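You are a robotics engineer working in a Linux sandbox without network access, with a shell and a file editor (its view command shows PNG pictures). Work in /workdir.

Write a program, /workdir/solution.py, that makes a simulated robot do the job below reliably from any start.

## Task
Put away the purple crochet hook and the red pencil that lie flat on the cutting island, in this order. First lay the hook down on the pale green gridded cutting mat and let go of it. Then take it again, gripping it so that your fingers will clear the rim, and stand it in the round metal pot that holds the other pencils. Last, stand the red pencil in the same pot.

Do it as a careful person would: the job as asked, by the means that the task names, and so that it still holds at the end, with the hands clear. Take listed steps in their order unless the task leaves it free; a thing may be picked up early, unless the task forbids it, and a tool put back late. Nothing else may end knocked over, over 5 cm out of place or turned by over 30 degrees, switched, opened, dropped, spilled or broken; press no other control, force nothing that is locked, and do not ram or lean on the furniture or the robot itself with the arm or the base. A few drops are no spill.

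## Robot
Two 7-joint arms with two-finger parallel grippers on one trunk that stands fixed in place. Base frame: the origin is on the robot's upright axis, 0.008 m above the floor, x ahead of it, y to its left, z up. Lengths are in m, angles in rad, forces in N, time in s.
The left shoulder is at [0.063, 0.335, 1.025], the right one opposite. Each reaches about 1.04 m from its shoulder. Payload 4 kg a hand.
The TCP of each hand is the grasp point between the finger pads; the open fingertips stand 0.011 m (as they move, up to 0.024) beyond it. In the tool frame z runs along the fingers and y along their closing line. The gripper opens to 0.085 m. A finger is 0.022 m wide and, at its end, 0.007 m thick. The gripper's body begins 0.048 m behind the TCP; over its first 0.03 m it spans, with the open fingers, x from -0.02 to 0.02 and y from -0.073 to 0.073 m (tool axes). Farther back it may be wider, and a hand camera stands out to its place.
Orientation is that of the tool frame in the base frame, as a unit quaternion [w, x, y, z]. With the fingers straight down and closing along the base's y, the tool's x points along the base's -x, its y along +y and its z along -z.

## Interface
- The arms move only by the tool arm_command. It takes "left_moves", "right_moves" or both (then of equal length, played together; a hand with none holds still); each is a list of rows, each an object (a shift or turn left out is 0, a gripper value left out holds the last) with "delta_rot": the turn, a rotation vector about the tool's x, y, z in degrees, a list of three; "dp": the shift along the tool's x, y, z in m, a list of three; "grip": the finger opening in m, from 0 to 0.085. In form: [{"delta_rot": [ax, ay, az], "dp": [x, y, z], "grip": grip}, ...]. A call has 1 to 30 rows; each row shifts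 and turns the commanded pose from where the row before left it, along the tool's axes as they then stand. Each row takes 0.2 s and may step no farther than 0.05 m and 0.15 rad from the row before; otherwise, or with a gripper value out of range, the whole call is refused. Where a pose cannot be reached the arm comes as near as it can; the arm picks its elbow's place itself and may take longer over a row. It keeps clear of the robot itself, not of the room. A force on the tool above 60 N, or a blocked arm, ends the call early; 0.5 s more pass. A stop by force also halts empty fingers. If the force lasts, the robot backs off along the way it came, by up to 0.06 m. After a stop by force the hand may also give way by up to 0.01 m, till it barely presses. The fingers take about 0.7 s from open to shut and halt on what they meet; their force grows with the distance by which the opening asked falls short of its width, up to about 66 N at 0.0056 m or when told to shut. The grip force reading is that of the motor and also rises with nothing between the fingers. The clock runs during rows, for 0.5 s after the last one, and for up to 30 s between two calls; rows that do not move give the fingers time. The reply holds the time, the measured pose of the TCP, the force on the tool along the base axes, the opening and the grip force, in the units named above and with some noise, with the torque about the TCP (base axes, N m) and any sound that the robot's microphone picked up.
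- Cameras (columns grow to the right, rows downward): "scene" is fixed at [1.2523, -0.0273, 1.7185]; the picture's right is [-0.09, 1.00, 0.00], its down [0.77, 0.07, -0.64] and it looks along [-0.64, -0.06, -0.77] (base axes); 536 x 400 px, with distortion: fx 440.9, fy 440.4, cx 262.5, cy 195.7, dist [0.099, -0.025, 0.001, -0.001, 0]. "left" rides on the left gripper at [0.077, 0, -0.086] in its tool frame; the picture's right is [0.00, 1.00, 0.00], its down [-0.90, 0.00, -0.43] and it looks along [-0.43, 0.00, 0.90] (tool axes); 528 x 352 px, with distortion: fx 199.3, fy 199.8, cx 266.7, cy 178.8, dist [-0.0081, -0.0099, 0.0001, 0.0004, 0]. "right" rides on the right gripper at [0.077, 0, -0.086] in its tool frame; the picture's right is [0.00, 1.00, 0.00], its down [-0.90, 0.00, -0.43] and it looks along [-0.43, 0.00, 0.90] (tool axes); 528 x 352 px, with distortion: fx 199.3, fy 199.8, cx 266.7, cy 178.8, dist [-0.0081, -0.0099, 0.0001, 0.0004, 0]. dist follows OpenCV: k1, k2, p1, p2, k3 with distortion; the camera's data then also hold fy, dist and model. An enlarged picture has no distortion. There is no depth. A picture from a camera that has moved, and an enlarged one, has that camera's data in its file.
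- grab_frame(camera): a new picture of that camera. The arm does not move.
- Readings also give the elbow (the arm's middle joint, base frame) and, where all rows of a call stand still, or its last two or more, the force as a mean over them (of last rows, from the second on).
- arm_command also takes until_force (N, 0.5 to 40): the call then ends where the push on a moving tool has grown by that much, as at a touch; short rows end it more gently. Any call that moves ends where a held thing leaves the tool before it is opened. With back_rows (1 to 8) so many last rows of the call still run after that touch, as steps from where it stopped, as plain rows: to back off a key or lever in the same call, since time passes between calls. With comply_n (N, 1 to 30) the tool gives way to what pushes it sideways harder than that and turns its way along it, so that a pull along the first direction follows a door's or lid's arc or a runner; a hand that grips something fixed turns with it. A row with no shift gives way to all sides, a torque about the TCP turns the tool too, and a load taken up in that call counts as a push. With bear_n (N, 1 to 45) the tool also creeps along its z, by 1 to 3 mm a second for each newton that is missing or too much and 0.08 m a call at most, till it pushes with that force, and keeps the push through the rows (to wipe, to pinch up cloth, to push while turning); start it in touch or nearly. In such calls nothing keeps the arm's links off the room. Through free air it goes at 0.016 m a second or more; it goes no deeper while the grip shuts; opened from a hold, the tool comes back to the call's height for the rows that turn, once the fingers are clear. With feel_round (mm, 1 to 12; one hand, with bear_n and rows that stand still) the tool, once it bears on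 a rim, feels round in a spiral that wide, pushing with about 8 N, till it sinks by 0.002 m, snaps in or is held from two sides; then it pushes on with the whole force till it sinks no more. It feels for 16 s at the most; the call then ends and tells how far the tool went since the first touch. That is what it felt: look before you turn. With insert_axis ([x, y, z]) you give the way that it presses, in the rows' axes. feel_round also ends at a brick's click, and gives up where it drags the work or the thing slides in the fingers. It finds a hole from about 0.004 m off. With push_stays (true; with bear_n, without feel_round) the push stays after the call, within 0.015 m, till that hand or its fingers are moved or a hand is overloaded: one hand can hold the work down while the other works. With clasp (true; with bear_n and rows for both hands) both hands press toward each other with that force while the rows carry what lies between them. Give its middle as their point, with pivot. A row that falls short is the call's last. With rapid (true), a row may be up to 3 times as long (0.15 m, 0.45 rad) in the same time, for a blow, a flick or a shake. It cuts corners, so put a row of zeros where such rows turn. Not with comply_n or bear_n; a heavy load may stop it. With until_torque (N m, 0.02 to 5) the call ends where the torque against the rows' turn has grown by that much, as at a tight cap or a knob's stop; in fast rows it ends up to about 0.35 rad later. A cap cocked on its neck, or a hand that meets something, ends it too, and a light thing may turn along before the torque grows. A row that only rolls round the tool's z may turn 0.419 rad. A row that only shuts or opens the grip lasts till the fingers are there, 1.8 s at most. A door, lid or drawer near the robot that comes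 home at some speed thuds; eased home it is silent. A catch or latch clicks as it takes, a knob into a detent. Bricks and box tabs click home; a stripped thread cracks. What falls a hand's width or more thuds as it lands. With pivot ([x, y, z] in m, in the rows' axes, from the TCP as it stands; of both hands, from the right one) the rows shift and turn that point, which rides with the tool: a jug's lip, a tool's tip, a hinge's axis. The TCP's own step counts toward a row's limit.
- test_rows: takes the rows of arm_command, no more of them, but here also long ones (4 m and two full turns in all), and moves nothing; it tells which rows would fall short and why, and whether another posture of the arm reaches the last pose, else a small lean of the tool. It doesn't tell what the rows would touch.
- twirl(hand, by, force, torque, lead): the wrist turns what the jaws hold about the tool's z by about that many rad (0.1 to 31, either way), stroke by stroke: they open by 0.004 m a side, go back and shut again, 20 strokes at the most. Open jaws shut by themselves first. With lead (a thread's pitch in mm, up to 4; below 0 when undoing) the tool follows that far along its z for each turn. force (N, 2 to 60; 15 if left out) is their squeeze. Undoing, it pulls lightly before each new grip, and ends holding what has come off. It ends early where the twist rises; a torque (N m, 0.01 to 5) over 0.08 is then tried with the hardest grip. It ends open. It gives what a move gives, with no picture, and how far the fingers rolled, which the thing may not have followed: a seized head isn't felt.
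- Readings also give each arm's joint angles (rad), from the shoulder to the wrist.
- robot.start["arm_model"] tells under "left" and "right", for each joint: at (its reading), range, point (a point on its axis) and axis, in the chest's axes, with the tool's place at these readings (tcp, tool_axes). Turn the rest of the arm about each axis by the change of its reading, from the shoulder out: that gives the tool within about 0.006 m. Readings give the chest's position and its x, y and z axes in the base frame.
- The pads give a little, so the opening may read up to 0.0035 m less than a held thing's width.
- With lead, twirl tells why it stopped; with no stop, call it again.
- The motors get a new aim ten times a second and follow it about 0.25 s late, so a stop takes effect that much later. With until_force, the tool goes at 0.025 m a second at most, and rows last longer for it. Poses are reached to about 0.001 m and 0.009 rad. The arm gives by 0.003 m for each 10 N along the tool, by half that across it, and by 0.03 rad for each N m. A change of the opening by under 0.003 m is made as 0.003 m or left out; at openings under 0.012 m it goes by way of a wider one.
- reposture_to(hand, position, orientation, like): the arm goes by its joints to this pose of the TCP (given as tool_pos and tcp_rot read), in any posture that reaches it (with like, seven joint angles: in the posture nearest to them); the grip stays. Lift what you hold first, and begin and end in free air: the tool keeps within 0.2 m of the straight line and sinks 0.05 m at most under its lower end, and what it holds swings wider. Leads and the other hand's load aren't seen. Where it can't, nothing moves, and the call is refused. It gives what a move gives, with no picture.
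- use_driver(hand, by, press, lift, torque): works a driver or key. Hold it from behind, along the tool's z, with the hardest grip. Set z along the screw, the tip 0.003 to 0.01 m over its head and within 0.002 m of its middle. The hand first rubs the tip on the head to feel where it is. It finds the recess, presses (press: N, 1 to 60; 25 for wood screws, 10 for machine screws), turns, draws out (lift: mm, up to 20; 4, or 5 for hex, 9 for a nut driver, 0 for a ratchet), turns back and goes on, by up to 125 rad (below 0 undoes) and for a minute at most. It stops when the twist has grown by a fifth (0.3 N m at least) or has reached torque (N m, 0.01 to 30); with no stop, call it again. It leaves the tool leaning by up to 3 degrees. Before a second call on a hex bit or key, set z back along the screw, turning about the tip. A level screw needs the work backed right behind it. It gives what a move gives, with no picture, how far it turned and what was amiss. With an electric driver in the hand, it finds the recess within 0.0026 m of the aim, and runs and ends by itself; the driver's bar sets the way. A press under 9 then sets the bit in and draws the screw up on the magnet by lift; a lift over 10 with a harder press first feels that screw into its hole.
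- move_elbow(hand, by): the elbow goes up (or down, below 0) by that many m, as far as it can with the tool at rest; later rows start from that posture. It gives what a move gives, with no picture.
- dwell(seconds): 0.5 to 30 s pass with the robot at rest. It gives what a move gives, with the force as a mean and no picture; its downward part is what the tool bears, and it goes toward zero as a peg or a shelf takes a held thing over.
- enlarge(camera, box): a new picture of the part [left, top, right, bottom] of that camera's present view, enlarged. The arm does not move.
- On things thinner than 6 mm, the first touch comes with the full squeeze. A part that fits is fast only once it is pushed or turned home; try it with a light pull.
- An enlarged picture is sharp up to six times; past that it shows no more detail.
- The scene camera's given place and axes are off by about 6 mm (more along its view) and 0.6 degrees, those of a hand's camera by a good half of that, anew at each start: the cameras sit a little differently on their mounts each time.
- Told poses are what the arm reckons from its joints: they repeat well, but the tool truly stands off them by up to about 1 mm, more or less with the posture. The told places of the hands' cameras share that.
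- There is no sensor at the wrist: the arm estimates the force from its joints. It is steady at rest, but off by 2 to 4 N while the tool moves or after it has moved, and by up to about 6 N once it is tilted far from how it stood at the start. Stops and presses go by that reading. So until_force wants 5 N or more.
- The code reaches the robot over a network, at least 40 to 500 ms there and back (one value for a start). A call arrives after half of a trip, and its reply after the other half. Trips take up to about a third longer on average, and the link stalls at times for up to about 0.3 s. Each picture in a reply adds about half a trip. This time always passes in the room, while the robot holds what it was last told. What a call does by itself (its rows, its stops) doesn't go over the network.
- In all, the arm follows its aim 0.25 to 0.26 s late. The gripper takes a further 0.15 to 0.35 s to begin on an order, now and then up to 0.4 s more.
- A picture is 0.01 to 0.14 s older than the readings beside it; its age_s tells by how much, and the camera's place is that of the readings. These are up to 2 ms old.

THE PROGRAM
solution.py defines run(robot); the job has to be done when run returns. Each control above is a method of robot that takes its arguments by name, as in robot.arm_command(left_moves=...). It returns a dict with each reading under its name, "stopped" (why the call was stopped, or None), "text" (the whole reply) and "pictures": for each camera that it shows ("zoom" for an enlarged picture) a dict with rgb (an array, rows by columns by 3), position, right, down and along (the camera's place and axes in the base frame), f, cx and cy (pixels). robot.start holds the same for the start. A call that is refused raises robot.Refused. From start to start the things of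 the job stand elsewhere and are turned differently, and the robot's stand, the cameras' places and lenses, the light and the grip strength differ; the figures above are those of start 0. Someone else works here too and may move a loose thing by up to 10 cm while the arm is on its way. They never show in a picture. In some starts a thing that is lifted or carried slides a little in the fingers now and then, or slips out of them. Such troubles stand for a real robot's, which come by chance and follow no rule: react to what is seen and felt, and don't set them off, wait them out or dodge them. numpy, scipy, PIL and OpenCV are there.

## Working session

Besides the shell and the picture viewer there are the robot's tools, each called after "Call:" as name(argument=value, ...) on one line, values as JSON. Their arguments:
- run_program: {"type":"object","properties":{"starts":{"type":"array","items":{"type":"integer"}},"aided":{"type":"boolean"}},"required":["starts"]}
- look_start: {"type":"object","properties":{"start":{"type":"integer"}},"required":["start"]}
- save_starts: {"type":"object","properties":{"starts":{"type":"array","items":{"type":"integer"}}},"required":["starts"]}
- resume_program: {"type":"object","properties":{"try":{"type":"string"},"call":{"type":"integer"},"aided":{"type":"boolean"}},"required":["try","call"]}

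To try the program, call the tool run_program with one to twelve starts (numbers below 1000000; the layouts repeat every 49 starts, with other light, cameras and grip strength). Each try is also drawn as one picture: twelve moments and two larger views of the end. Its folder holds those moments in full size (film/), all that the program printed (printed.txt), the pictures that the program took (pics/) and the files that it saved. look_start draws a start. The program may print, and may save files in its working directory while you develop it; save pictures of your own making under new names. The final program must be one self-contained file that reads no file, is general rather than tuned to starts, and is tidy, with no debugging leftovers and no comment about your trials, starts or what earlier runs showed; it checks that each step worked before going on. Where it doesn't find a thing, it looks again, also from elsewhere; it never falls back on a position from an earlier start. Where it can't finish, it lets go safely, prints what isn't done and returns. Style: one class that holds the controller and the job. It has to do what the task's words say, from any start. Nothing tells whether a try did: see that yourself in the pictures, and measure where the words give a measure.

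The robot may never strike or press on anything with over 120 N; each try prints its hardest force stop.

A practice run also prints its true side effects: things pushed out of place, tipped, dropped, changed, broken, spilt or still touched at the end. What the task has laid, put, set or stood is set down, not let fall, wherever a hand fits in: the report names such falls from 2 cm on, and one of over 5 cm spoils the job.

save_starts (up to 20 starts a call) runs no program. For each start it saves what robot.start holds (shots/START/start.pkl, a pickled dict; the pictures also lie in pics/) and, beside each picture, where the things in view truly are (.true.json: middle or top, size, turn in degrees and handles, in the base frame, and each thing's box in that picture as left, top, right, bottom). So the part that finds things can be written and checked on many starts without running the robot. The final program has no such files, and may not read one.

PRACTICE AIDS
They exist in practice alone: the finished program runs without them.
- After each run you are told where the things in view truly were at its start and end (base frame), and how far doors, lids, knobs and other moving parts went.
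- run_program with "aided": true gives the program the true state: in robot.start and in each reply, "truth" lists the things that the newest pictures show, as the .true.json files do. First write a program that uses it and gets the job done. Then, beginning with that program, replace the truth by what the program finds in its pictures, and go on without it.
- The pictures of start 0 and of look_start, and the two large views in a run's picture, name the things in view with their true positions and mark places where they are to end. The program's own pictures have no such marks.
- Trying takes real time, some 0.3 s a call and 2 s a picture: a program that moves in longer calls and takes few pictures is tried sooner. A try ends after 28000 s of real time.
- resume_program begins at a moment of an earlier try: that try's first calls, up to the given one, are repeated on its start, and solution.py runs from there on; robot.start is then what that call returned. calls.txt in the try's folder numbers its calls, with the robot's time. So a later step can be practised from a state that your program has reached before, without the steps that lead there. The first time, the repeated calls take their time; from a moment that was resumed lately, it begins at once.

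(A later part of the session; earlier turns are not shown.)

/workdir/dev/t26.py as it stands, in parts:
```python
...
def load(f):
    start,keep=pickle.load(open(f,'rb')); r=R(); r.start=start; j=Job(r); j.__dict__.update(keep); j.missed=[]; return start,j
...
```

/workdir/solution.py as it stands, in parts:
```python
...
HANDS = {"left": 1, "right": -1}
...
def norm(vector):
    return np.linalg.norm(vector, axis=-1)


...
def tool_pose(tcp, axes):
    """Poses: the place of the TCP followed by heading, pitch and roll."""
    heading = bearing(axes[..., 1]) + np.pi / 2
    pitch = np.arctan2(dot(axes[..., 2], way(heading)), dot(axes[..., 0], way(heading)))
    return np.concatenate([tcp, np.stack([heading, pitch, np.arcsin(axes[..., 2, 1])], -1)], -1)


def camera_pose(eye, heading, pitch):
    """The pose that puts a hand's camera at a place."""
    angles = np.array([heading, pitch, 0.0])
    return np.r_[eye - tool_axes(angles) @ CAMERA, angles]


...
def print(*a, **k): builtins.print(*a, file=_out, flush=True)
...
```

```bash
cd /workdir && cat dev/debug.py; ls runs | tail -14; cat runs/036_start218/printed.txt | tail -30; grep -v "MOVED red" runs/036_start218/dbg.txt | grep -v -E "feel_top|find_shafts|find_pencils" | cut -c1-170 | head -70
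```

```text
# ---- DEV ONLY ----
import pickle, time, traceback
np.set_printoptions(precision=4, suppress=True, linewidth=220)
import builtins
_out = open('dbg.txt', 'w')
def print(*a, **k): builtins.print(*a, file=_out, flush=True)
class Proxy:
    def __init__(s, r):
        s.r, s.start, s.Refused, s.log, s.seen, s.clock = r, r.start, r.Refused, [], {}, 0; s.tag = ''
        s.note(r.start)
    def note(s, r):
        s.clock = r.get('clock', s.clock)
        for t in r.get('truth', []):
            n = t['name']
            if 'centre' not in t and n != 'cutting mat': continue
            if n == 'pencil' and abs(t['size'][2] - 0.16) < 0.001 and (t['tilt'] > 25 or 'pencil pot' in s.seen and 'white' in s.seen and norm(np.array(t['centre']) - s.seen['white']['centre']) > 0.012): n = 'red'
            if n == 'pencil' and abs(t['size'][2] - 0.16) < 0.001: n = 'white'
            if n in ('pencil', 'thread tangle', 'cutting mat') and 'centre' in t: continue
            old = s.seen.get(n)
            if old and 'centre' in t and 'centre' in old and norm(np.array(t['centre']) - old['centre']) > 0.004 and (n not in ('red', 'crochet hook') or not s.job.held and 'stand' not in s.tag and 'lay' not in s.tag) and 'portfolio' not in n and 'book' not in n and 'pattern' not in n:
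                print('[%d %.0f] MOVED' % (len(s.log) + 1, s.clock), n, old['centre'], old.get('yaw'), '->', t['centre'], t.get('yaw'), t.get('tilt'), s.tag)
            s.seen[n] = t
    def __getattr__(s, name):
        f = getattr(s.r, name)
        def call(**k):
            r = f(**k); s.note(r)
            s.log.append((name, {a: b for a, b in k.items() if 'moves' not in a}, r, getattr(s, 'tag', '')))
            return r
        return call
def _traced(name, show):
    f = getattr(Job, name)
    def g(self, *a, **k):
        t0 = time.process_time(); old = getattr(self.robot, 'tag', ''); self.robot.tag = old + '/' + name
        try: r = f(self, *a, **k)
        except Trouble as e:
            if not hasattr(e, 'told'): e.told = 1; print('[%d %.0f] !! %s: %s' % (len(self.robot.log), self.robot.clock, self.robot.tag, e), str(getattr(self, 'debug', ''))[:200].replace('\n', ' '))
            raise
        finally: self.robot.tag = old
        o = show(self, a, r)
        if o is not None: print('[%d %.0f] %s %s' % (len(self.robot.log), self.robot.clock, name, o))
        return r
    setattr(Job, name, g)
def _true(self, name):
    t = self.robot.seen.get('crochet hook' if name == 'hook' else 'red')
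    return t and (np.array(t['centre']), np.radians(t['yaw'] + (90 if name == 'hook' else -90)), t['tilt'])
def _rod(self, a, r):
    if r is None: return a[0] + ' None %s' % (_true(self, a[0]),)
    o = '%s %s %s' % (a[0], r, np.round(self.debug, 2)); t = _true(self, a[0])
    if t:
        e = r[:3] + way(r[3]) * RODS[a[0]].length / 2 - t[0]
        o += ' err al %.1f ac %.1f z %.1f an %.1f' % (1000 * e @ way(t[1]), 1000 * e @ way(t[1] + np.pi / 2), 1000 * e[2], np.degrees(wrap(r[3] - t[1])))
    return o
def _pot(self, a, r):
    t = self.robot.seen.get('pencil pot')
    return '%s %s %s' % (r, np.round(self.debug, 2), '' if r is None or not t else ((r + 0.06 * UP - t['centre']) * 1000).round(1))
def _st(self, h): return '%s F%s' % (self.pose(h).round(3), self.reading[h + '_contact_force'])
_traced('find_rod', _rod); _traced('find_pot', _pot)
def _hold(self, a, r):
    g = self.held; t = _true(self, g.name); o = None
    if t:
        tcp, ax = self.frame(g.hand); b, d = rod_in_hand(g); c = (t[0] - tcp) @ ax - (b + d * RODS[g.name].length / 2)
        o = '%s w%.4f centre err al %.1f ac %.1f y %.1f' % (g.name, self.opening(g.hand), 1000 * c @ d, 1000 * c @ np.cross(d, [0, 1, 0]), 1000 * c[1])
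    return o if 'stand' in self.robot.tag or 'lay' in self.robot.tag else None
_traced('check_hold', _hold)
def _mh(self, a, r):
    g = self.taken; t = _true(self, g.name); self.robot.log[-1][2]['job'] = (tuple(g), self.frame(g.hand), self.opening(g.hand), t); o = ''
    if t:
        tcp, ax = self.frame(g.hand); c = (t[0] - tcp) @ ax - g.point
        o = 'true swing %.1f' % np.degrees(np.arctan2(c[2], c[0]) - g.pitch)
    return '%s %s %s %s' % (g.name, r is not None, np.round(self.debug, 2), o)
_traced('measure_hold', _mh); _traced('glimpse_pot', lambda s, a, r: None)
def _conf(self, a, r):
    self.debug = self.debug[1:]; return _rod(self, a[1:], r)
_traced('confirm', _conf)
def _stand(self, a, r):
    for n, k in (('hook', 'crochet hook'), ('pencil', 'red')):
        t = self.robot.seen.get(k)
        if n in self.standing and t: print('   FINAL', n, ((np.array(t['centre']) - self.robot.seen['pencil pot']['centre']) * 1000).round(), 'span', round(t['foot_top_z'][1] - t['foot_top_z'][0], 3), t['tilt'])
_traced('inspect_pot', _stand)
_traced('find_pencils', lambda s, a, r: len(r)); _traced('find_shafts', lambda s, a, r: len(r))
_traced('find_standing', lambda s, a, r: '%s %.2f' % (a[0], s.debug) if s.debug > 0.3 else None)
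_traced('choose_grasp', lambda s, a, r: '%s %s reach %.3f turn %.0f pitch %.0f roll %.0f skew %.0f %s' % (r[0].name, r[0].hand, r[0].reach, np.degrees(r[0].turn), np.degrees(r[0].pitch), np.degrees(r[1]), np.degrees(r[2]), np.round(s.debug, 1)))
_traced('touch', lambda s, a, r: '%s %s' % (r, _st(s, a[0])) + (' %s %.1f' % ('dz' if s.robot.tag.endswith('stand') else 'over', 1000 * (s.pose(a[0])[2] - a[1]))))
_traced('pick', lambda s, a, r: None)
_traced('feel_top', lambda s, a, r: np.round(1000 * (np.array(s.felt) + 0.06 - s.robot.seen['pencil pot']['centre'][2]), 1))
_traced('untangle', lambda s, a, r: 'reposture %s' % s.reading[a[0] + '_joint angles'] if s.robot.log and s.robot.log[-1][0] == 'reposture_to' else None)
for _n in ('lay', 'recover', 'survey', 'stand', 'travel', 'locate'):
    if hasattr(Job, _n): _traced(_n, lambda s, a, r: None)
def run(robot):
    p = Proxy(robot); j = p.job = Job(p)
    try: j.run()
    except Exception: print(traceback.format_exc()); builtins.print(traceback.format_exc()[-300:])
    finally:
        keep = {k: v for k, v in j.__dict__.items() if k not in ('robot', 'field', 'held', 'taken')}
        pickle.dump((robot.start, p.log[:260], keep), open('log.pkl', 'wb'))
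        print('END', p.clock, len(p.log), 'standing', j.standing, 'cpu', time.process_time())
_traced('plan_entry', lambda s, a, r: '%s cost %.1f' % (a[0].name, r[0]) if s.held else None)
034_start125
035_start122
036_start122
036_start125
036_start155
036_start158
036_start159
036_start161
036_start169
036_start172
036_start174
036_start207
036_start218
036_start267
             ~~~~~~~~~~~~~~~~^^^^^^
  File "solution.py", line 711, in without_pot
    ring = self.pot + POT_RADIUS * way(np.radians(np.arange(0, 360, 15)))
           ~~~~~~~~~^~~~~~~~~~~~~~~~~~~~~~~~~~~~~~~~~~~~~~~~~~~~~~~~~~~~~
TypeError: unsupported operand type(s) for +: 'NoneType' and 'float'

[19 20] find_pot [ 0.704  -0.214   0.9271] [0.5  0.31] [-1.   1.   3.1]
[19 20] find_rod hook [ 0.8007 -0.0483  0.9326 -0.4428  0.    ] [8.   8.   0.99 0.4 ] err al 0.4 ac 2.9 z 2.6 an 0.6
[19 20] find_rod pencil [ 0.8486 -0.1576  0.9311 -2.3844  0.    ] [2.   2.   0.72 0.09] err al -5.6 ac -0.9 z 3.1 an -0.6
[20 20] find_pot [ 0.704  -0.223   0.9271] [0.53 0.21] [-1.  -8.   3.1]
[34 59] find_pot [ 0.704  -0.215   0.9271] [0.47 0.32] [-1.   0.   3.1]
[34 59] choose_grasp hook left reach 0.014 turn 0 pitch 30 roll 0 skew 0 [ 1.8 57.5]
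[40 77] confirm hook [ 0.8024 -0.0516  0.9326 -0.4474  0.    ] [0.99 0.35] err al 3.5 ac 0.3 z 2.6 an 0.4
[43 83] touch True [ 0.813 -0.056  0.95  -0.449  0.527 -0.   ] F[0.3, -1.0, 1.8] over -4.0
[50 94] check_hold hook w0.0119 centre err al -3.8 ac 1.9 y 0.2
[53 100] touch True [ 0.791  0.334  0.956 -1.78   0.528 -0.349] F[-0.3, 0.9, -1.3] over 3.0
[58 104] confirm hook [ 0.7993  0.3458  0.9326 -1.6983  0.    ] [0.62 0.56] err al 2.7 ac -0.6 z -0.4 an 0.7
[58 104] choose_grasp hook left reach 0.014 turn 180 pitch 50 roll 4 skew -5 [ 8.  39.1]
[62 118] confirm hook [ 0.8013  0.3521  0.9326 -1.7037  0.    ] [0.87 0.04] err al -3.8 ac 0.1 z -0.4 an 0.4
[64 124] touch True [0.796 0.327 0.952 1.346 0.876 0.069] F[-1.4, 0.1, 0.7] over 0.4
[66 126] MOVED crochet hook [0.791, 0.276, 0.933] 172.0 -> [0.785, 0.277, 0.933] 167.0 4 /pick
[67 127] plan_entry hook cost inf
[69 130] check_hold hook w0.0119 centre err al 2.5 ac 0.1 y -0.7
[71 135] touch True [ 0.914  0.358  0.952  0.775  0.879 -0.   ] F[-1.1, -0.4, 0.1] over 0.2
[75 139] confirm hook [ 0.9329  0.3757  0.9326 -2.3755  0.    ] [0.81 0.11] err al -3.1 ac 0.1 z -0.4 an -0.1
[75 139] choose_grasp hook right reach 0.135 turn 180 pitch 60 roll 0 skew 0 [ 1.2 27.2]
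[84 164] confirm hook [ 0.9311  0.3754  0.9326 -2.3664  0.    ] [0.99 0.25] err al -1.6 ac -0.3 z -0.4 an 0.4
[86 169] touch True [ 0.823  0.27   0.948  0.775  1.058 -0.001] F[-1.7, -0.6, -1.3] over -1.1
[89 173] plan_entry hook cost 28.5
[94 185] find_pot [ 0.704  -0.22    0.9241] [0.54 0.22] [-1.  -5.   0.1]
[95 185] measure_hold hook True [-0.92  0.5 ] true swing -0.6
[95 185] check_hold hook w0.0059 centre err al 0.6 ac 0.7 y 1.2
[98 194] !! /stand: the right arm fell short of its goal (np.float64(-0.9167324722093498), np.float64(0.5))
the right arm fell short of its goal
[99 194] find_pot None [0.34 0.21] 
[110 209] find_pot None [0.35 0.33] 
[121 218] find_pot None [0.2  0.19] 
[131 226] find_pot None [0.35 0.32] 
[131 226] !! /inspect_pot: the pot is no longer where it was (np.float64(0.3468455401706459), np.float64(0.32016673846827826))
the pot is no longer where it was
[134 233] check_hold hook w0.0059 centre err al 2.4 ac -15.6 y 1.5
[136 238] touch True [0.807 0.286 0.949 0.57  1.055 0.001] F[-2.8, -0.9, 0.0] over -1.0
Traceback (most recent call last):
  File "solution.py", line 1438, in run
    try: j.run()
         ~~~~~^^
  File "solution.py", line 1334, in run
    self.put_away(name)
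    ~~~~~~~~~~~~~^^^^^^
  File "solution.py", line 1327, in put_away
    troubles += self.attempt(self.advance, name)
                ~~~~~~~~~~~~^^^^^^^^^^^^^^^^^^^^
  File "solution.py", line 1303, in attempt
    step(*arguments)
    ~~~~^^^^^^^^^^^^
  File "solution.py", line 1290, in advance
    self.put_down(self.inspected and self.held.name not in self.awaits_mat)
    ~~~~~~~~~~~~~^^^^^^^^^^^^^^^^^^^^^^^^^^^^^^^^^^^^^^^^^^^^^^^^^^^^^^^^^^
  File "solution.py", line 1272, in put_down
    self.lay(self.spots[best], rolls[best])
    ~~~~~~~~^^^^^^^^^^^^^^^^^^^^^^^^^^^^^^^
  File "solution.py", line 1381, in g
    try: r = f(self, *a, **k)
             ~^^^^^^^^^^^^^^^
  File "solution.py", line 1231, in lay
    self.confirm(hand, name)
    ~~~~~~~~~~~~^^^^^^^^^^^^
  File "solution.py", line 1381, in g
    try: r = f(self, *a, **k)
             ~^^^^^^^^^^^^^^^
  File "solution.py", line 1187, in confirm
    fit = self.fit_rod(name, self.without_pot(view), np.r_[along_rod(place, rod.body / 2), place[3:]])
                             ~~~~~~~~~~~~~~~~^^^^^^
  File "solution.py", line 711, in without_pot
    ring = self.pot + POT_RADIUS * way(np.radians(np.arange(0, 360, 15)))
           ~~~~~~~~~^~~~~~~~~~~~~~~~~~~~~~~~~~~~~~~~~~~~~~~~~~~~~~~~~~~~~
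```

```bash
cd /workdir && cat > dev/calls.py <<'EOF'
import pickle,sys,numpy as np
sys.path.insert(0,'/workdir')
import solution as S
np.set_printoptions(precision=3,suppress=True,linewidth=220)
run,a,b=sys.argv[1],int(sys.argv[2]),int(sys.argv[3])
start,log,job=pickle.load(open(f'/workdir/runs/{run}/log.pkl','rb'))
hands=sys.argv[4:] or ['left','right']
for i in range(a-1,min(b,len(log))):
    n,k,r,tag=log[i]
    print(i+1,n,tag,r.get('clock'),r.get('stopped'))
    if n in('arm_command','reposture_to','move_elbow'):
        for h in hands:
            if h+'_tool_pos' in r:
                R=S.Rotation.from_quat(np.roll(r[h+'_tcp_rot'],-1)).as_matrix()
                print('    ',h[0],S.tool_pose(np.array(r[h+'_tool_pos']),R),'J',np.array(r[h+'_joint angles']),'E',np.array(r[h+'_elbow']),'F',r[h+'_contact_force'])
        t=[l for l in r['text'].splitlines() if not any(l.startswith(p) for p in('left_','right_','chest','clock','truth'))]
        if t: print('     T:',' | '.join(t)[:400])
EOF
python3 dev/calls.py 036_start218 90 99 right; ls runs/036_start218 runs/036_start218/film
```

```text
90 test_rows /stand/travel None None
91 arm_command /stand/travel 180.8 None
     r [ 0.684 -0.084  1.224 -1.201 -0.077 -0.417] J [-2.679 -0.81  -1.719  0.272 -1.377  1.868 -1.388] E [ 0.331 -0.181  1.311] F [-2.1, 0.9, -0.2]
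     T: right joints allow a turn about the tool's z of: [1.571, -4.363]
92 arm_command /stand/travel 184.1 None
     r [ 0.638 -0.259  1.275  4.514 -0.673 -0.373] J [-2.871 -0.606 -1.798  0.866 -1.487  1.939 -1.283] E [ 0.292 -0.252  1.367] F [-0.1, 0.0, -1.8]
     T: right joints allow a turn about the tool's z of: [1.745, -4.363]
93 arm_command /stand/travel 185.0 None
     r [ 0.637 -0.258  1.278  4.509 -0.662 -0.375] J [-2.857 -0.6   -1.785  0.864 -1.477  1.934 -1.295] E [ 0.289 -0.249  1.368] F [-0.7, -0.2, -1.2]
     T: right joints allow a turn about the tool's z of: [1.745, -4.363]
94 enlarge /stand/glimpse_pot None None
95 enlarge /stand/measure_hold None None
96 arm_command /stand 189.5 None
     r [ 0.666 -0.271  1.21   4.53  -0.715 -0.167] J [-3.061 -0.768 -1.932  0.709 -1.585  2.04  -1.401] E [ 0.354 -0.292  1.324] F [-2.7, -0.6, -2.3]
     T: right hand out of reach, approached as far as the arm can: row 16 (row 16: joint 1, 6 at its end (1 is at the shoulder); short by 0.005 m and 0.017 rad) | right joints allow a turn about the tool's z of: [1.571, -4.363]
97 arm_command /stand 192.8 None
     r [ 0.678 -0.258  1.149  4.53  -0.715 -0.167] J [-2.958 -0.82  -1.894  0.899 -1.552  1.963 -1.25 ] E [ 0.364 -0.26   1.308] F [-2.8, -0.8, -1.6]
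     T: right joints allow a turn about the tool's z of: [1.745, -4.189]
98 arm_command /stand 194.2 None
     r [ 0.682 -0.269  1.155  4.533 -0.733 -0.088] J [-3.065 -0.871 -1.909  0.733 -1.644  2.051 -1.384] E [ 0.384 -0.291  1.291] F [-3.4, -0.9, -1.5]
     T: right hand out of reach, approached as far as the arm can: row 4 (row 4: joint 1, 6 at its end (1 is at the shoulder); short by 0.004 m and 0.017 rad) | right joints allow a turn about the tool's z of: [1.571, -4.363]
99 enlarge /inspect_pot/glimpse_pot None None
runs/036_start218:
calls.txt
dbg.txt
film
film.png
log.pkl
pics
printed.txt
solution.py

runs/036_start218/film:
00_0s.png
01_18s.png
02_51s.png
03_77s.png
04_89s.png
05_110s.png
06_123s.png
07_146s.png
08_162s.png
09_193s.png
10_215s.png
11_243s.png
```

View /workdir/runs/036_start218/film.png

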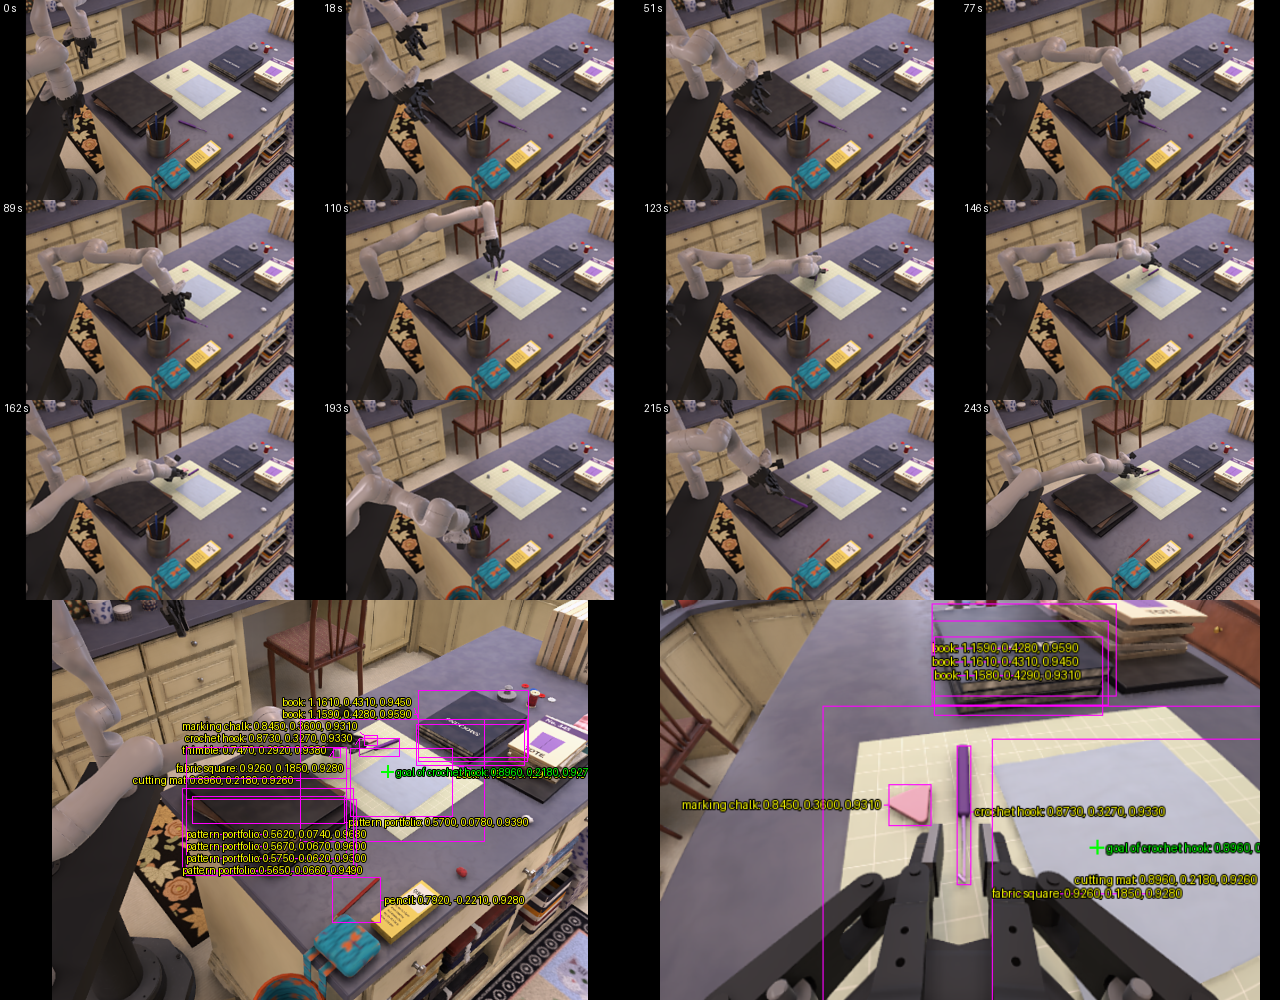

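```bash
cd /workdir && python3 dev/calls.py 036_start218 76 90 right; python3 - <<'EOF'
import pickle
start,log,job=pickle.load(open('/workdir/runs/036_start218/log.pkl','rb'))
print(start['arm_model']['right']['range'], start['arm_model']['left']['range'])
for i in range(90,101):
    for t in log[i][2].get('truth',[]):
        if t['name']=='pencil pot': print(i+1,t['centre'],t['tilt'])
EOF
```

```text
76 test_rows /pick/travel None None
77 arm_command /pick/travel 150.7 None
     r [ 0.322 -0.42   1.26   0.003  0.202 -0.008] J [-1.871 -0.323 -0.815  1.312 -0.443  1.925  0.892] E [ 0.094 -0.196  1.422] F [-1.5, 0.5, -0.6]
     T: left joints allow a turn about the tool's z of: [3.491, -3.316]
78 arm_command /pick/travel 151.6 None
     r [ 0.322 -0.42   1.26   0.003  0.202 -0.008] J [-1.871 -0.323 -0.815  1.312 -0.443  1.925  0.892] E [ 0.094 -0.196  1.422] F [-1.3, 0.4, -0.6]
     T: left joints allow a turn about the tool's z of: [3.491, -3.316]
79 arm_command /pick/travel 153.4 None
     r [ 0.322 -0.42   1.26   0.003  0.202 -0.008] J [-1.871 -0.323 -0.815  1.312 -0.443  1.925  0.892] E [ 0.094 -0.196  1.422] F [-1.5, 0.3, -0.8]
     T: right joints allow a turn about the tool's z of: [4.189, -2.443]
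80 test_rows /pick/travel None None
81 arm_command /pick/travel 160.6 None
     r [0.807 0.253 1.    0.749 1.024 0.001] J [-2.276 -1.278 -1.85   0.625 -1.775  0.777  0.719] E [ 0.312 -0.013  1.141] F [-1.5, -0.8, -1.3]
     T: right joints allow a turn about the tool's z of: [3.665, -2.443]
82 arm_command /pick/travel 162.3 None
     r [ 0.825  0.271  0.983  0.765  1.048 -0.001] J [-2.349 -1.34  -1.845  0.447 -1.765  0.728  0.632] E [ 0.339 -0.028  1.115] F [-2.9, -0.7, -0.4]
     T: right joints allow a turn about the tool's z of: [3.665, -2.443]
83 arm_command /pick/travel 164.0 None
     r [ 0.825  0.273  0.986  0.767  1.045 -0.001] J [-2.354 -1.34  -1.838  0.428 -1.754  0.731  0.607] E [ 0.341 -0.029  1.115] F [-2.7, -1.3, -1.4]
     T: right joints allow a turn about the tool's z of: [3.665, -2.443]
84 enlarge /pick/confirm None None
85 arm_command /pick 165.5 None
     r [ 0.823  0.271  0.961  0.775  1.048 -0.002] J [-2.335 -1.36  -1.873  0.494 -1.81   0.709  0.712] E [ 0.336 -0.023  1.107] F [-2.3, -0.7, -1.5]
     T: right joints allow a turn about the tool's z of: [3.665, -2.443]
86 arm_command /pick/touch 169.3 stopped in row 15 (right hand): the force on the tool changed by as much as was asked; the commanded pose now lies on the row's line, as far along as the tool got
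     r [ 0.823  0.27   0.949  0.775  1.058 -0.001] J [-2.321 -1.372 -1.892  0.536 -1.854  0.686  0.777] E [ 0.332 -0.018  1.102] F [-1.7, -0.6, -1.3]
     T: right joints allow a turn about the tool's z of: [3.84, -2.443] | stopped in row 15 (right hand): the force on the tool changed by as much as was asked; the commanded pose now lies on the row's line, as far along as the tool got
87 arm_command /pick 170.4 None
     r [0.823 0.27  0.949 0.776 1.047 0.001] J [-2.328 -1.372 -1.883  0.517 -1.833  0.696  0.749] E [ 0.334 -0.02   1.102] F [-2.0, -0.3, -1.8]
     T: right joints allow a turn about the tool's z of: [3.84, -2.443]
88 arm_command /pick 171.7 None
     r [0.823 0.27  0.95  0.777 1.048 0.001] J [-2.328 -1.372 -1.883  0.518 -1.833  0.696  0.749] E [ 0.334 -0.02   1.102] F [-2.0, -0.2, -1.7]
     T: right joints allow a turn about the tool's z of: [3.84, -2.443]
89 arm_command /pick 173.1 None
     r [0.823 0.27  0.985 0.775 1.046 0.002] J [-2.346 -1.335 -1.848  0.464 -1.78   0.737  0.661] E [ 0.337 -0.027  1.117] F [-3.2, -0.6, -1.5]
     T: right joints allow a turn about the tool's z of: [3.665, -2.443]
90 test_rows /stand/travel None None
[[-3.05433, 3.05433], [-2.19911, 2.19911], [-3.05433, 3.05433], [0.03491, 2.53073], [-3.05433, 3.05433], [-2.04204, 2.04204], [-3.05433, 3.05433]] [[-3.05433, 3.05433], [-2.19911, 2.19911], [-3.05433, 3.05433], [0.03491, 2.53073], [-3.05433, 3.05433], [-2.04204, 2.04204], [-3.05433, 3.05433]]
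91 [0.705, -0.215, 0.984] 0
92 [0.705, -0.215, 0.984] 0
93 [0.705, -0.215, 0.984] 0
94 [0.705, -0.215, 0.984] 0
95 [0.705, -0.215, 0.984] 0
96 [0.705, -0.215, 0.984] 0
97 [0.705, -0.215, 0.984] 0
98 [0.705, -0.215, 0.984] 0
99 [0.705, -0.215, 0.984] 0
100 [0.705, -0.215, 0.984] 0Traceback (most recent call last):
  File "<stdin>", line 6, in <module>
KeyError: 'centre'
```

```bash
cd /workdir && grep -v "MOVED red" runs/036_start169/dbg.txt | grep -v -E "feel_top|find_shafts|find_pencils" | cut -c1-190 | head -120
```

```text
[19 22] find_pot [ 0.702  -0.216   0.9264] [0.54 0.3 ] [-3.  -1.   2.4]
[19 22] find_rod pencil [ 0.8501 -0.1603  0.9304 -2.3796  0.    ] [3.   3.   0.71 0.09] err al -4.8 ac 2.5 z 2.4 an -0.3
[19 22] find_rod hook [ 0.8024 -0.0503  0.9319 -0.4471  0.    ] [8.   8.   0.99 0.23] err al 2.8 ac 1.6 z 1.9 an 0.4
[20 22] find_pot [ 0.702  -0.225   0.9264] [0.48 0.18] [ -3.  -10.    2.4]
[33 59] find_pot [ 0.704  -0.214   0.9264] [0.56 0.33] [-1.   1.   2.4]
[33 59] choose_grasp hook left reach 0.014 turn 0 pitch 30 roll 0 skew 0 [ 2.1 63. ]
[39 77] confirm hook [ 0.8014 -0.051   0.9319 -0.4397  0.    ] [0.99 0.46] err al 2.3 ac 1.0 z 1.9 an 0.8
[42 84] touch True [ 0.812 -0.055  0.952 -0.439  0.523  0.002] F[-2.9, -1.4, 2.5] over -2.0
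[48 95] check_hold hook w0.0120 centre err al 0.1 ac 2.1 y 0.4
[50 99] touch True [ 0.786  0.318  0.957 -1.774  0.532 -0.345] F[-1.5, 0.5, 1.6] over 2.6
[54 103] confirm hook [ 0.7966  0.3281  0.9339 -1.7507  0.    ] [0.66 0.59] err al 0.6 ac 0.6 z 0.9 an 0.7
[54 103] choose_grasp hook left reach 0.014 turn 180 pitch 50 roll 0 skew -5 [ 7.3 39.6]
[58 117] confirm hook [ 0.7973  0.331   0.9339 -1.7592  0.    ] [0.86 0.11] err al -2.4 ac 0.2 z 0.9 an 0.2
[60 122] touch True [ 0.791  0.306  0.952  1.295  0.874 -0.002] F[-1.3, 0.3, 0.8] over -1.0
[62 124] MOVED crochet hook [0.783, 0.257, 0.933] 169.0 -> [0.777, 0.258, 0.933] 164.0 0 /pick
[63 126] plan_entry hook cost inf
[65 129] check_hold hook w0.0120 centre err al 0.5 ac -20.4 y 0.3
[68 135] touch True [ 0.91   0.357  0.957  0.759  0.879 -0.001] F[-1.5, 0.8, 3.4] over 4.0
[72 139] confirm hook [ 0.9288  0.3744  0.9338 -2.3794  0.    ] [0.86 0.11] err al -3.6 ac 0.6 z 0.8 an 0.7
[72 139] choose_grasp hook right reach 0.135 turn 180 pitch 60 roll 0 skew 0 [ 0.8 28.7]
[80 161] confirm hook [ 0.9262  0.3727  0.9338 -2.387   0.    ] [0.99 0.48] err al -0.5 ac -0.5 z 0.8 an 0.2
[82 166] touch True [0.816 0.27  0.949 0.758 1.053 0.009] F[1.8, -1.8, 3.2] over -1.9
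[86 171] plan_entry hook cost 30.0
[91 183] find_pot [ 0.702  -0.225   0.9253] [0.48 0.19] [ -3.  -10.    1.3]
[92 183] measure_hold hook True [-0.69  0.5 ] true swing -0.2
[92 183] check_hold hook w0.0060 centre err al 0.4 ac 0.3 y 1.0
[95 192] !! /stand: the right arm fell short of its goal (np.float64(-0.6875493541570203), np.float64(0.49752062735472913))
the right arm fell short of its goal
[96 192] find_pot [ 0.702  -0.225   0.9253] [0.46 0.18] [ -3.  -10.    1.3]
[98 200] MOVED pencil pot [0.705, -0.215, 0.984] -48.0 -> [0.684, -0.278, 0.984] -32.0 0 /inspect_pot/travel
[106 206] find_pot [ 0.683  -0.277   0.9253] [0.42 0.34] [-1.   1.   1.3]
[115 213] find_pot [ 0.684  -0.278   0.9253] [0.43 0.21] [0.  0.  1.3]
[124 220] find_pot [ 0.684  -0.278   0.9253] [0.48 0.32] [0.  0.  1.3]
[124 220] plan_entry hook cost 6.2
[128 231] find_pot [ 0.682  -0.288   0.9253] [0.4  0.31] [ -2.  -10.    1.3]
[128 231] !! /stand: the pot has been moved (np.float64(0.4027319599662945), np.float64(0.31005237048918816))
the pot has been moved
[129 231] find_pot [ 0.682  -0.288   0.9253] [0.4 0.3] [ -2.  -10.    1.3]
[139 247] find_pot [ 0.684  -0.279   0.9253] [0.48 0.3 ] [ 0.  -1.   1.3]
[139 247] plan_entry hook cost 6.2
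[143 258] find_pot [ 0.681  -0.289   0.9253] [0.41 0.3 ] [ -3.  -11.    1.3]
[144 258] measure_hold hook False [-0.    0.04] true swing 40.2
[144 258] check_hold hook w0.0060 centre err al 11.2 ac -43.0 y 0.4
[144 258] check_hold hook w0.0060 centre err al 11.2 ac -43.0 y 0.4
[146 266] MOVED thimble [0.747, 0.292, 0.938] 132.0 -> [0.753, 0.302, 0.938] 132.0 0 /stand/lay/travel
[146 266] MOVED fabric square [0.926, 0.185, 0.928] None -> [0.932, 0.195, 0.928] None None /stand/lay/travel
[146 266] MOVED marking chalk [0.845, 0.36, 0.931] 152.0 -> [0.851, 0.369, 0.931] 151.0 0 /stand/lay/travel
[147 268] MOVED thimble [0.753, 0.302, 0.938] 132.0 -> [0.77, 0.33, 0.938] 131.0 0 /stand/lay/travel
[147 268] MOVED marking chalk [0.851, 0.369, 0.931] 151.0 -> [0.871, 0.397, 0.931] 151.0 0 /stand/lay/travel
[147 268] MOVED fabric square [0.932, 0.195, 0.928] None -> [0.98, 0.267, 0.928] None None /stand/lay/travel
[148 269] check_hold hook w0.0060 centre err al -1.6 ac -16.2 y 1.4
[150 274] touch True [0.821 0.265 0.949 0.791 1.055 0.008] F[3.5, 0.0, 3.8] over -2.0
[154 278] confirm hook [ 0.93    0.3735  0.9338 -2.3535  0.    ] [0.99 0.41] err al -0.2 ac -0.9 z 0.8 an 0.2
[154 278] choose_grasp hook right reach 0.135 turn 180 pitch 60 roll 0 skew 0 [0.9 4.9]
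[158 296] untangle reposture [-0.11, -0.185, 0.223, 1.346, -0.253, 1.124, 0.353]
[162 304] confirm hook [ 0.931   0.3746  0.9338 -2.3526  0.    ] [0.99 0.48] err al -1.7 ac -0.9 z 0.8 an 0.2
[164 311] touch True [ 0.826  0.268  0.95   0.795  1.058 -0.001] F[1.6, 0.0, 2.9] over -0.8
[167 316] plan_entry hook cost 5.8
[172 328] find_pot [ 0.681  -0.289   0.9253] [0.4  0.31] [ -3.  -11.    1.3]
[173 328] measure_hold hook True [-0.92  0.5 ] true swing 0.0
[173 328] check_hold hook w0.0060 centre err al 1.3 ac -0.0 y -0.6
[176 342] touch True [ 0.704 -0.264  1.079  2.633 -0.356 -0.129] F[0.5, 1.4, 4.9] dz -0.3
[182 353] find_pot [ 0.681  -0.288   0.9253] [0.42 0.32] [ -3.  -10.    1.3]
[193 369] find_pot [ 0.685  -0.278   0.9253] [0.5  0.24] [1.  0.  1.3]
[193 369] find_standing hook 1.00
   FINAL hook [18.  4. 17.] span 0.146 79
[193 369] choose_grasp pencil right reach 0.014 turn 180 pitch 20 roll 8 skew 0 [17.6 35.7]
[198 382] confirm pencil [ 0.8458 -0.1605  0.9293 -2.3032  0.    ] [0.76 0.06] err al -136.0 ac 63.3 z -74.7 an -11.0
[200 387] touch True [ 0.836 -0.167  0.954  0.836  0.349  0.143] F[0.9, 0.6, 1.8] over 1.3
[203 391] plan_entry pencil cost inf
[205 395] check_hold pencil w0.0076 centre err al 102.0 ac 70.2 y 166.0
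[207 400] touch True [ 0.836 -0.126  0.952  0.029  0.35  -0.174] F[0.3, -0.3, 0.8] over 0.2
[211 404] confirm pencil [ 0.849  -0.1225  0.9293 -3.1224  0.    ] [0.79 0.09] err al -206.2 ac -6.1 z -74.7 an -57.9
[211 404] choose_grasp pencil left reach 0.075 turn 180 pitch 40 roll 0 skew 0 [ 0.5 17.4]
[219 426] confirm pencil [ 0.8515 -0.123   0.9293 -3.1091  0.    ] [0.99 0.09] err al -206.2 ac -3.1 z -74.7 an -57.1
[221 431] touch True [ 0.769 -0.126  0.951  0.035  0.707  0.002] F[-2.2, 1.4, 1.6] over -0.5
[224 435] plan_entry pencil cost inf
[226 438] !! /lay/travel: stopped in row 9 (left hand): the held thing left the tool; the commanded pose is now the measured one (np.float64(0.993103448275862), np.float32(0.09305499))
stopped in row 9 (left hand): the held thing left the tool; the commanded pose is now the measured one
[237 451] find_rod pencil [ 0.9582  0.0554  0.9323 -2.7012  0.    ] [4.   4.   1.   0.98] err al -6.6 ac 2.3 z 1.3 an -4.8
[237 451] choose_grasp pencil right reach 0.040 turn 180 pitch 60 roll 0 skew 0 [ 0.  23.5]
[244 471] confirm pencil [ 0.953   0.0571  0.9323 -2.6924  0.    ] [0.63 0.09] err al -2.8 ac -1.1 z 1.3 an -4.3
[246 476] touch True [ 0.903  0.034  0.95   0.449  1.056 -0.002] F[2.3, 0.7, 2.4] over -1.2
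[249 480] plan_entry pencil cost inf
[251 483] check_hold pencil w0.0088 centre err al 2.9 ac -0.8 y 0.9
[253 488] touch True [0.817 0.28  0.95  0.507 1.051 0.004] F[2.2, -1.1, 4.3] over -0.8
[257 491] confirm pencil [ 0.865   0.3065  0.9323 -2.641   0.    ] [0.64 0.05] err al -1.7 ac -1.5 z 1.3 an -0.3
[257 491] choose_grasp pencil left reach 0.141 turn 180 pitch 40 roll 0 skew 0 [ 0.6 13. ]
[266 513] confirm pencil [ 0.868   0.3083  0.9323 -2.6274  0.    ] [0.99 0.23] err al -558.2 ac -183.4 z -71.7 an -29.5
[268 518] touch True [0.739 0.235 0.954 0.514 0.698 0.   ] F[-2.7, 0.4, 1.6] over -1.1
[271 522] plan_entry pencil cost 15.0
[275 535] find_pot [ 0.682  -0.288   0.9253] [0.43 0.3 ] [ -2.  -10.    1.3]
[276 535] measure_hold pencil True [6.88 0.5 ] true swing -9.1
[276 535] check_hold pencil w0.0080 centre err al -213.3 ac 43.8 y 10.2
[276 535] !! /stand: the pencil has turned in the fingers (np.float64(6.8754935415698535), np.float64(0.4965033124583636))
the pencil has turned in the fingers
[276 535] plan_entry pencil cost 12.5
[280 538] find_pot [ 0.682  -0.288   0.9253] [0.43 0.3 ] [ -2.  -10.    1.3]
[281 538] measure_hold pencil True [6.88 0.5 ] true swing -4.1
[281 538] check_hold pencil w0.0080 centre err al -213.0 ac 53.2 y 5.8
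[284 552] touch False [ 0.635 -0.28   1.071 -3.307 -0.922  0.049] F[-1.7, 0.9, 0.6] dz -2.7
[287 560] find_pot [ 0.681  -0.288   0.9253] [0.42 0.31] [ -3.  -10.    1.3]
[302 583] find_pot [ 0.684  -0.278   0.9253] [0.47 0.24] [0.  0.  1.3]
[302 583] find_standing hook 1.00
[302 583] find_standing pencil 0.81
   FINAL hook [18. 21. 15.] span 0.141 89
   FINAL pencil [-16. -26.  20.] span 0.152 23
END 588.0 305 standing {'pencil', 'hook'} cpu 80.784408522
```

View /workdir/runs/036_start169/film.png

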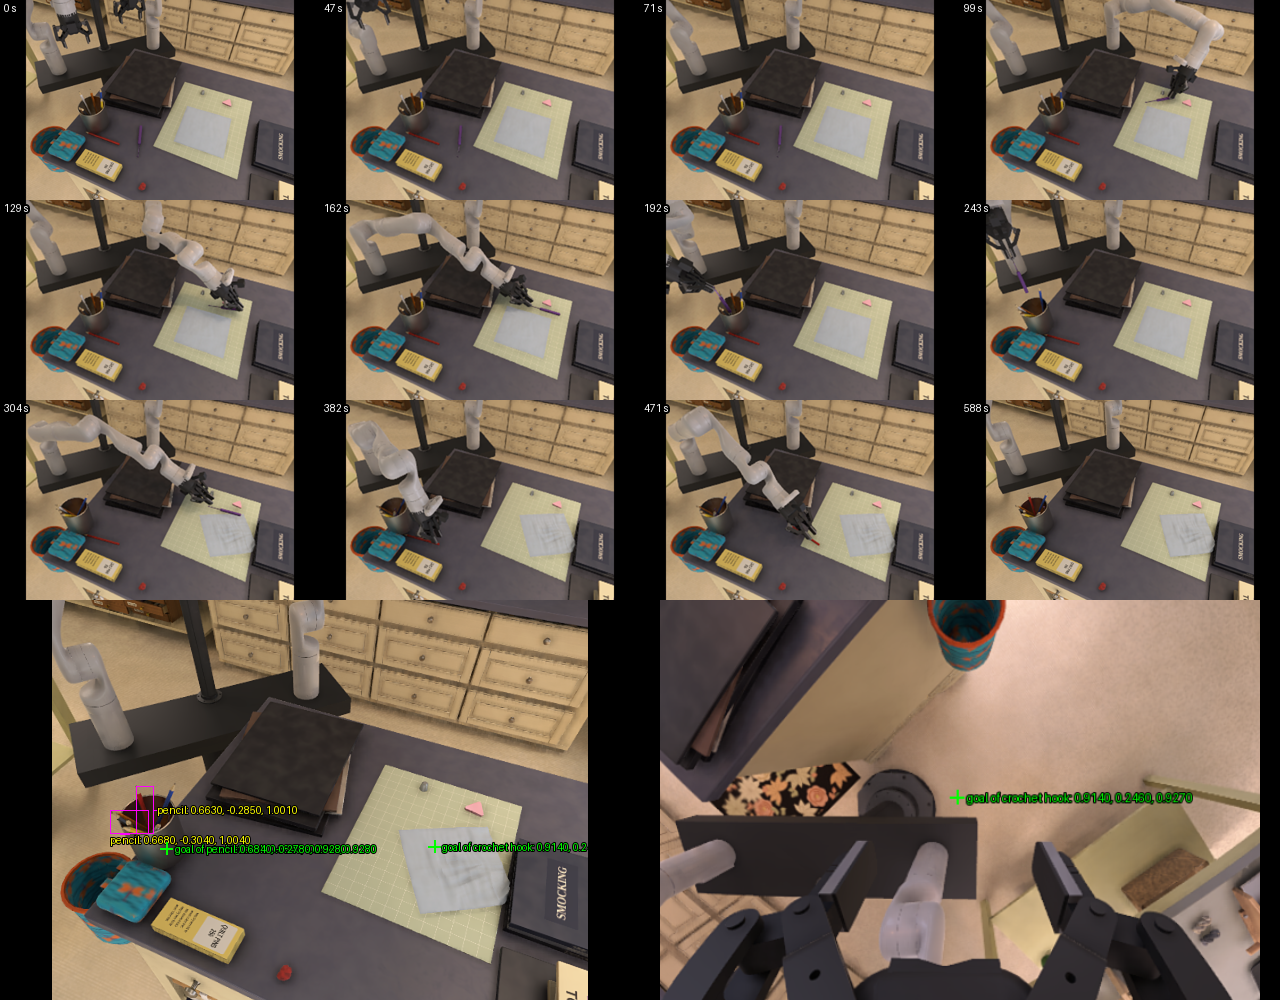

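```bash
cd /workdir && cat > dev/post.py <<'EOF'
import pickle,sys,numpy as np,glob
sys.path.insert(0,'/workdir')
import solution as S
np.set_printoptions(precision=2,suppress=True,linewidth=220)
for run in sys.argv[1:]:
    try: start,log,job=pickle.load(open(f'{run}/log.pkl','rb'))
    except Exception as e: continue
    out=[]; last={h:start[h+'_joint angles'] for h in('left','right')}; pos={h:start[h+'_tool_pos'] for h in last}; act=None
    for i,(n,k,r,tag) in enumerate(log):
        if n in('arm_command','reposture_to'):
            for h in last:
                if np.linalg.norm(np.subtract(pos[h],r[h+'_tool_pos']))>0.002: act=h
                pos[h]=r[h+'_tool_pos']; last[h]=r[h+'_joint angles']
            if 'out of reach' in r['text']:
                t=[l for l in r['text'].splitlines() if 'out of reach' in l][0]
                out.append('\n      [%d]SHORT %s %s\n      '%(i+1,tag,t[t.find('('):][:110]))
            if n=='reposture_to': out.append('REP')
        if n=='test_rows' and 'every row' not in r['text']: out.append('X')
        if n=='enlarge' and tag.endswith('pick/confirm'): out.append('p%s%.1f'%(act[0],last[act][0]))
        if n=='enlarge' and 'measure_hold' in tag: out.append('S%s%.1f'%(act[0],last[act][0]))
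    print(run[5:],' '.join(out))
EOF
python3 dev/post.py runs/03[1-6]*
```

```text
031_start105 pl0.0 pl0.4 pl0.3 Sl0.9 pr0.2 pr-0.3 Sr0.0
031_start108 pr0.5 pl0.9 Sl-0.1 pr0.2 pl-0.0 Sl-0.6
031_start109 pl0.3 pl0.6 Sl0.6 pr0.5 pl0.4 pl0.5 Sl1.9 Sl1.7
031_start98 pr-0.0 pl1.1 pl1.1 Sl-0.1 pr-2.5 REP pr-0.4 Sr0.9 pl0.4 Sl0.7 Sl0.6
032_start108 pr0.5 pl1.0 Sl-0.4 pr0.2 pr-0.1 pl-0.0 Sl-0.1
032_start109 pl0.3 pl0.3 pl0.3 Sl0.7 pr0.5 pr-0.2 pr-0.2 Sr0.2
032_start110 pl0.0 pl0.3 Sl1.2 pr0.3 pr-0.4 Sr-0.1
032_start111 pr0.0 pr0.1 pl1.0 pl0.8 Sl-0.1 pl1.0 Sl-0.3 pr-2.5 REP pr-0.4 Sr0.7
032_start112 pr0.6 pr0.5 pl0.0 Sl0.3 pr0.3 pl-0.2 Sl0.4
032_start113 pl0.3 pl-0.2 pr-0.2 pl1.1 Sl-0.1 pr0.5 pl0.1 Sl0.2
032_start114 pr-2.5 REP pl0.3 pr-0.1 pr-0.0 pr-0.3 Sr0.3 pr0.2 pr-0.4 Sr0.1
032_start115 pr-2.8 pl-0.1 Sl1.0 pr-2.3 REP pr0.0 Sr0.5 pr-0.0 Sr0.6 pr-0.0 Sr0.6 pr-0.1 Sr0.5 pr-0.1 Sr0.6 pr0.0 Sr0.6 pr-0.1
032_start116 pl0.4 pl0.4 pl1.5 Sl0.2 Sl0.2 pr0.3 pl0.8 Sl0.2
032_start117 pr-0.4 pl-0.0 Sl0.3 pr0.2 pl0.0 Sl1.0
032_start118 pr0.2 pl1.3 Sl-0.0 pr0.4 pl0.3 Sl0.2
032_start98 pr-0.1 pl1.1 pl1.0 Sl0.0 pr-2.5 X X X X X X REP pr-0.4 Sr0.6
033_start109 pl0.3 pl0.4 Sl1.2 pr0.6 pr0.1 pr0.3 Sr0.4
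033_start115 pr-2.5 pl-0.0 Sl1.0 pr-2.5 pl-0.0 Sl0.9 REP
033_start119 pl0.4 pl-0.5 pl-0.0 pl-0.4 Sl0.7 pl0.6 pr-0.0 Sr-0.2
033_start121 pr0.3 pl1.2 Sl0.0 pr-2.5 X X X pl0.3 Sl0.4
033_start122 pr0.2 pr0.4 pl1.0 Sl0.1 pr-2.6 X X X X X X X X X X X X REP pr-0.1 pl0.9 Sl-0.6
033_start123 pl0.3 pl-0.3 Sl0.6 pl0.4 pr0.0 Sr0.5
033_start124 pr0.3 pr0.1 pr0.1 pl1.1 pl1.0 pl1.0 Sl-0.2 pr0.1 pl0.2 pr0.1
033_start125 pl0.6 pr-0.0 Sr0.2 pl0.5 pr-0.1 Sr0.8 Sr0.8
033_start126 pr0.3 pl-1.8 Sl-2.8 REP pr0.3 pl0.1 Sl0.3
033_start127 pr0.3 pl1.3 Sl0.9 REP pr0.1 pl0.2 Sl0.2
033_start158 pl0.2 pl0.3 Sl0.7 pr0.2 pl0.4 pl0.6 Sl1.6
033_start169 pl0.5 pl0.4 pr-2.4 pr-2.3 pr-2.3 Sr-3.1 REP pr-0.6
036_start122 pr0.2 pr0.4 pl1.0 Sl0.3 pr-2.6 X X X X X X X X X REP pr-0.1 pl0.7 Sl-0.8
036_start125 pr0.3 pl-0.1 Sl0.7 pl0.6 pr-0.0 Sr0.2
036_start155 pr-0.1 pl-0.1 pl-0.1 pl-0.2 Sl0.4 pr0.4 pl0.0 Sl1.2
036_start158 pl0.2 pl0.6 Sl0.7 pr0.2 pr0.2 pr-0.4 pr-0.3 Sr0.4
036_start159 pl0.3 pl0.3 Sl1.6 pr-2.4 REP pr-0.2 Sr0.2
036_start161 pr0.6 pl0.3 Sl0.1 pr-2.5 REP pl0.3 Sl0.3
036_start169 pl0.5 pl0.5 pr-2.4 Sr-3.0 
      [93]SHORT /stand (row 17: joint 1, 6 at its end (1 is at the shoulder); short by 0.005 m and 0.017 rad)
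       
      [95]SHORT /stand (row 4: joint 1, 6 at its end (1 is at the shoulder); short by 0.004 m and 0.017 rad)
       Sr-1.8 REP pr0.6 Sr0.1 pr0.1 pl0.9 pr0.3
036_start172 pl0.4 pl-0.3 Sl0.2 pl0.5 pr-0.0 Sr0.9
036_start174 pl0.5 pl0.5 pl-0.4 Sl-0.0 pl0.4 pr-0.1 Sr0.5
036_start207 pl0.3 pl-0.0 pl0.2 pl0.6 REP pl0.6 pr0.2 Sr0.8 pr0.3 pl0.2 pl0.1 pl0.4
036_start218 pl0.5 pl0.5 pr-2.4 Sr-2.9 
      [96]SHORT /stand (row 16: joint 1, 6 at its end (1 is at the shoulder); short by 0.005 m and 0.017 rad)
       
      [98]SHORT /stand (row 4: joint 1, 6 at its end (1 is at the shoulder); short by 0.004 m and 0.017 rad)
      
036_start267 pl0.5 pl0.6 pr0.5 Sr-0.1 pr-0.1 pl0.8 pl0.7 pl0.8 pr0.6 pl0.7
```

```bash
cd /workdir && cat > dev/post2.py <<'EOF'
import pickle,sys,numpy as np,glob
sys.path.insert(0,'/workdir')
import solution as S
np.set_printoptions(precision=2,suppress=True,linewidth=220)
rows=[]
for run in sys.argv[1:]:
    try: start,log,job=pickle.load(open(f'{run}/log.pkl','rb'))
    except Exception as e: continue
    for h,s in S.HANDS.items():
        rest=S.camera_pose(np.array([0.38,0.42*s,S.EYE_HEIGHT+0.02]),0,0.2)[:3]
        parked=None
        for i,(n,k,r,tag) in enumerate(log):
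            if n in('arm_command','reposture_to'):
                J=np.array(r[h+'_joint angles']); p=np.array(r[h+'_tool_pos'])
                if n=='reposture_to': parked=None
                if np.linalg.norm(p-rest)<0.02: parked=J
                elif parked is not None and abs(J[1])>0.45:
                    rows.append((parked[0]*s,parked[1],parked[2]*s,J[0]*s,J[1],s)); parked=None
rows=np.array(sorted(rows))
fl=np.abs(rows[:,3])>1.7
print(len(rows),fl.sum())
print(rows[fl])
print(np.histogram(rows[~fl,0],np.arange(-2,3.2,0.4)))
print(rows[~fl][-8:])
EOF
python3 dev/post2.py runs/03[1-6]*
```

```text
152 16
[[-2.06  0.35 -2.24 -1.8  -1.13  1.  ]
 [ 1.43 -0.22  0.67  2.64 -0.93 -1.  ]
 [ 1.48 -0.23  0.69  2.63 -0.94 -1.  ]
 [ 1.6  -0.25  0.74  2.36 -1.24 -1.  ]
 [ 1.61 -0.24  0.76  2.34 -1.23 -1.  ]
 [ 1.61 -0.26  0.74  2.35 -1.24 -1.  ]
 [ 1.87  0.42  2.23  2.45 -1.09 -1.  ]
 [ 1.87 -0.32  0.81  2.28 -1.28 -1.  ]
 [ 1.94  0.4   2.23  2.49 -1.1  -1.  ]
 [ 1.94  0.4   2.24  2.5  -1.1  -1.  ]
 [ 1.95  0.39  2.23  2.39 -0.87 -1.  ]
 [ 1.98  0.38  2.24  2.53 -0.97 -1.  ]
 [ 2.02  0.36  2.24  2.34 -0.82 -1.  ]
 [ 2.02  0.37  2.24  2.53 -0.96 -1.  ]
 [ 2.06  0.35  2.24  2.45 -1.05 -1.  ]
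 [ 2.06  0.35  2.24  2.44 -1.21 -1.  ]]
(array([ 0,  0,  4, 10, 23, 42, 32, 12,  2, 11,  0,  0]), array([-2. , -1.6, -1.2, -0.8, -0.4, -0. ,  0.4,  0.8,  1.2,  1.6,  2. ,  2.4,  2.8]))
[[ 1.73  0.49  2.27 -0.33  0.97 -1.  ]
 [ 1.74  0.49  2.27  0.04  1.18 -1.  ]
 [ 1.75  0.48  2.26 -0.04  0.88 -1.  ]
 [ 1.82  0.46  2.25 -0.36  1.05 -1.  ]
 [ 1.82  0.45  2.24 -0.14  1.2  -1.  ]
 [ 1.84  0.44  2.25  0.2   0.52 -1.  ]
 [ 1.86  0.44  2.25  0.16  0.5  -1.  ]
 [ 1.88  0.42  2.23  0.21  0.56 -1.  ]]
```

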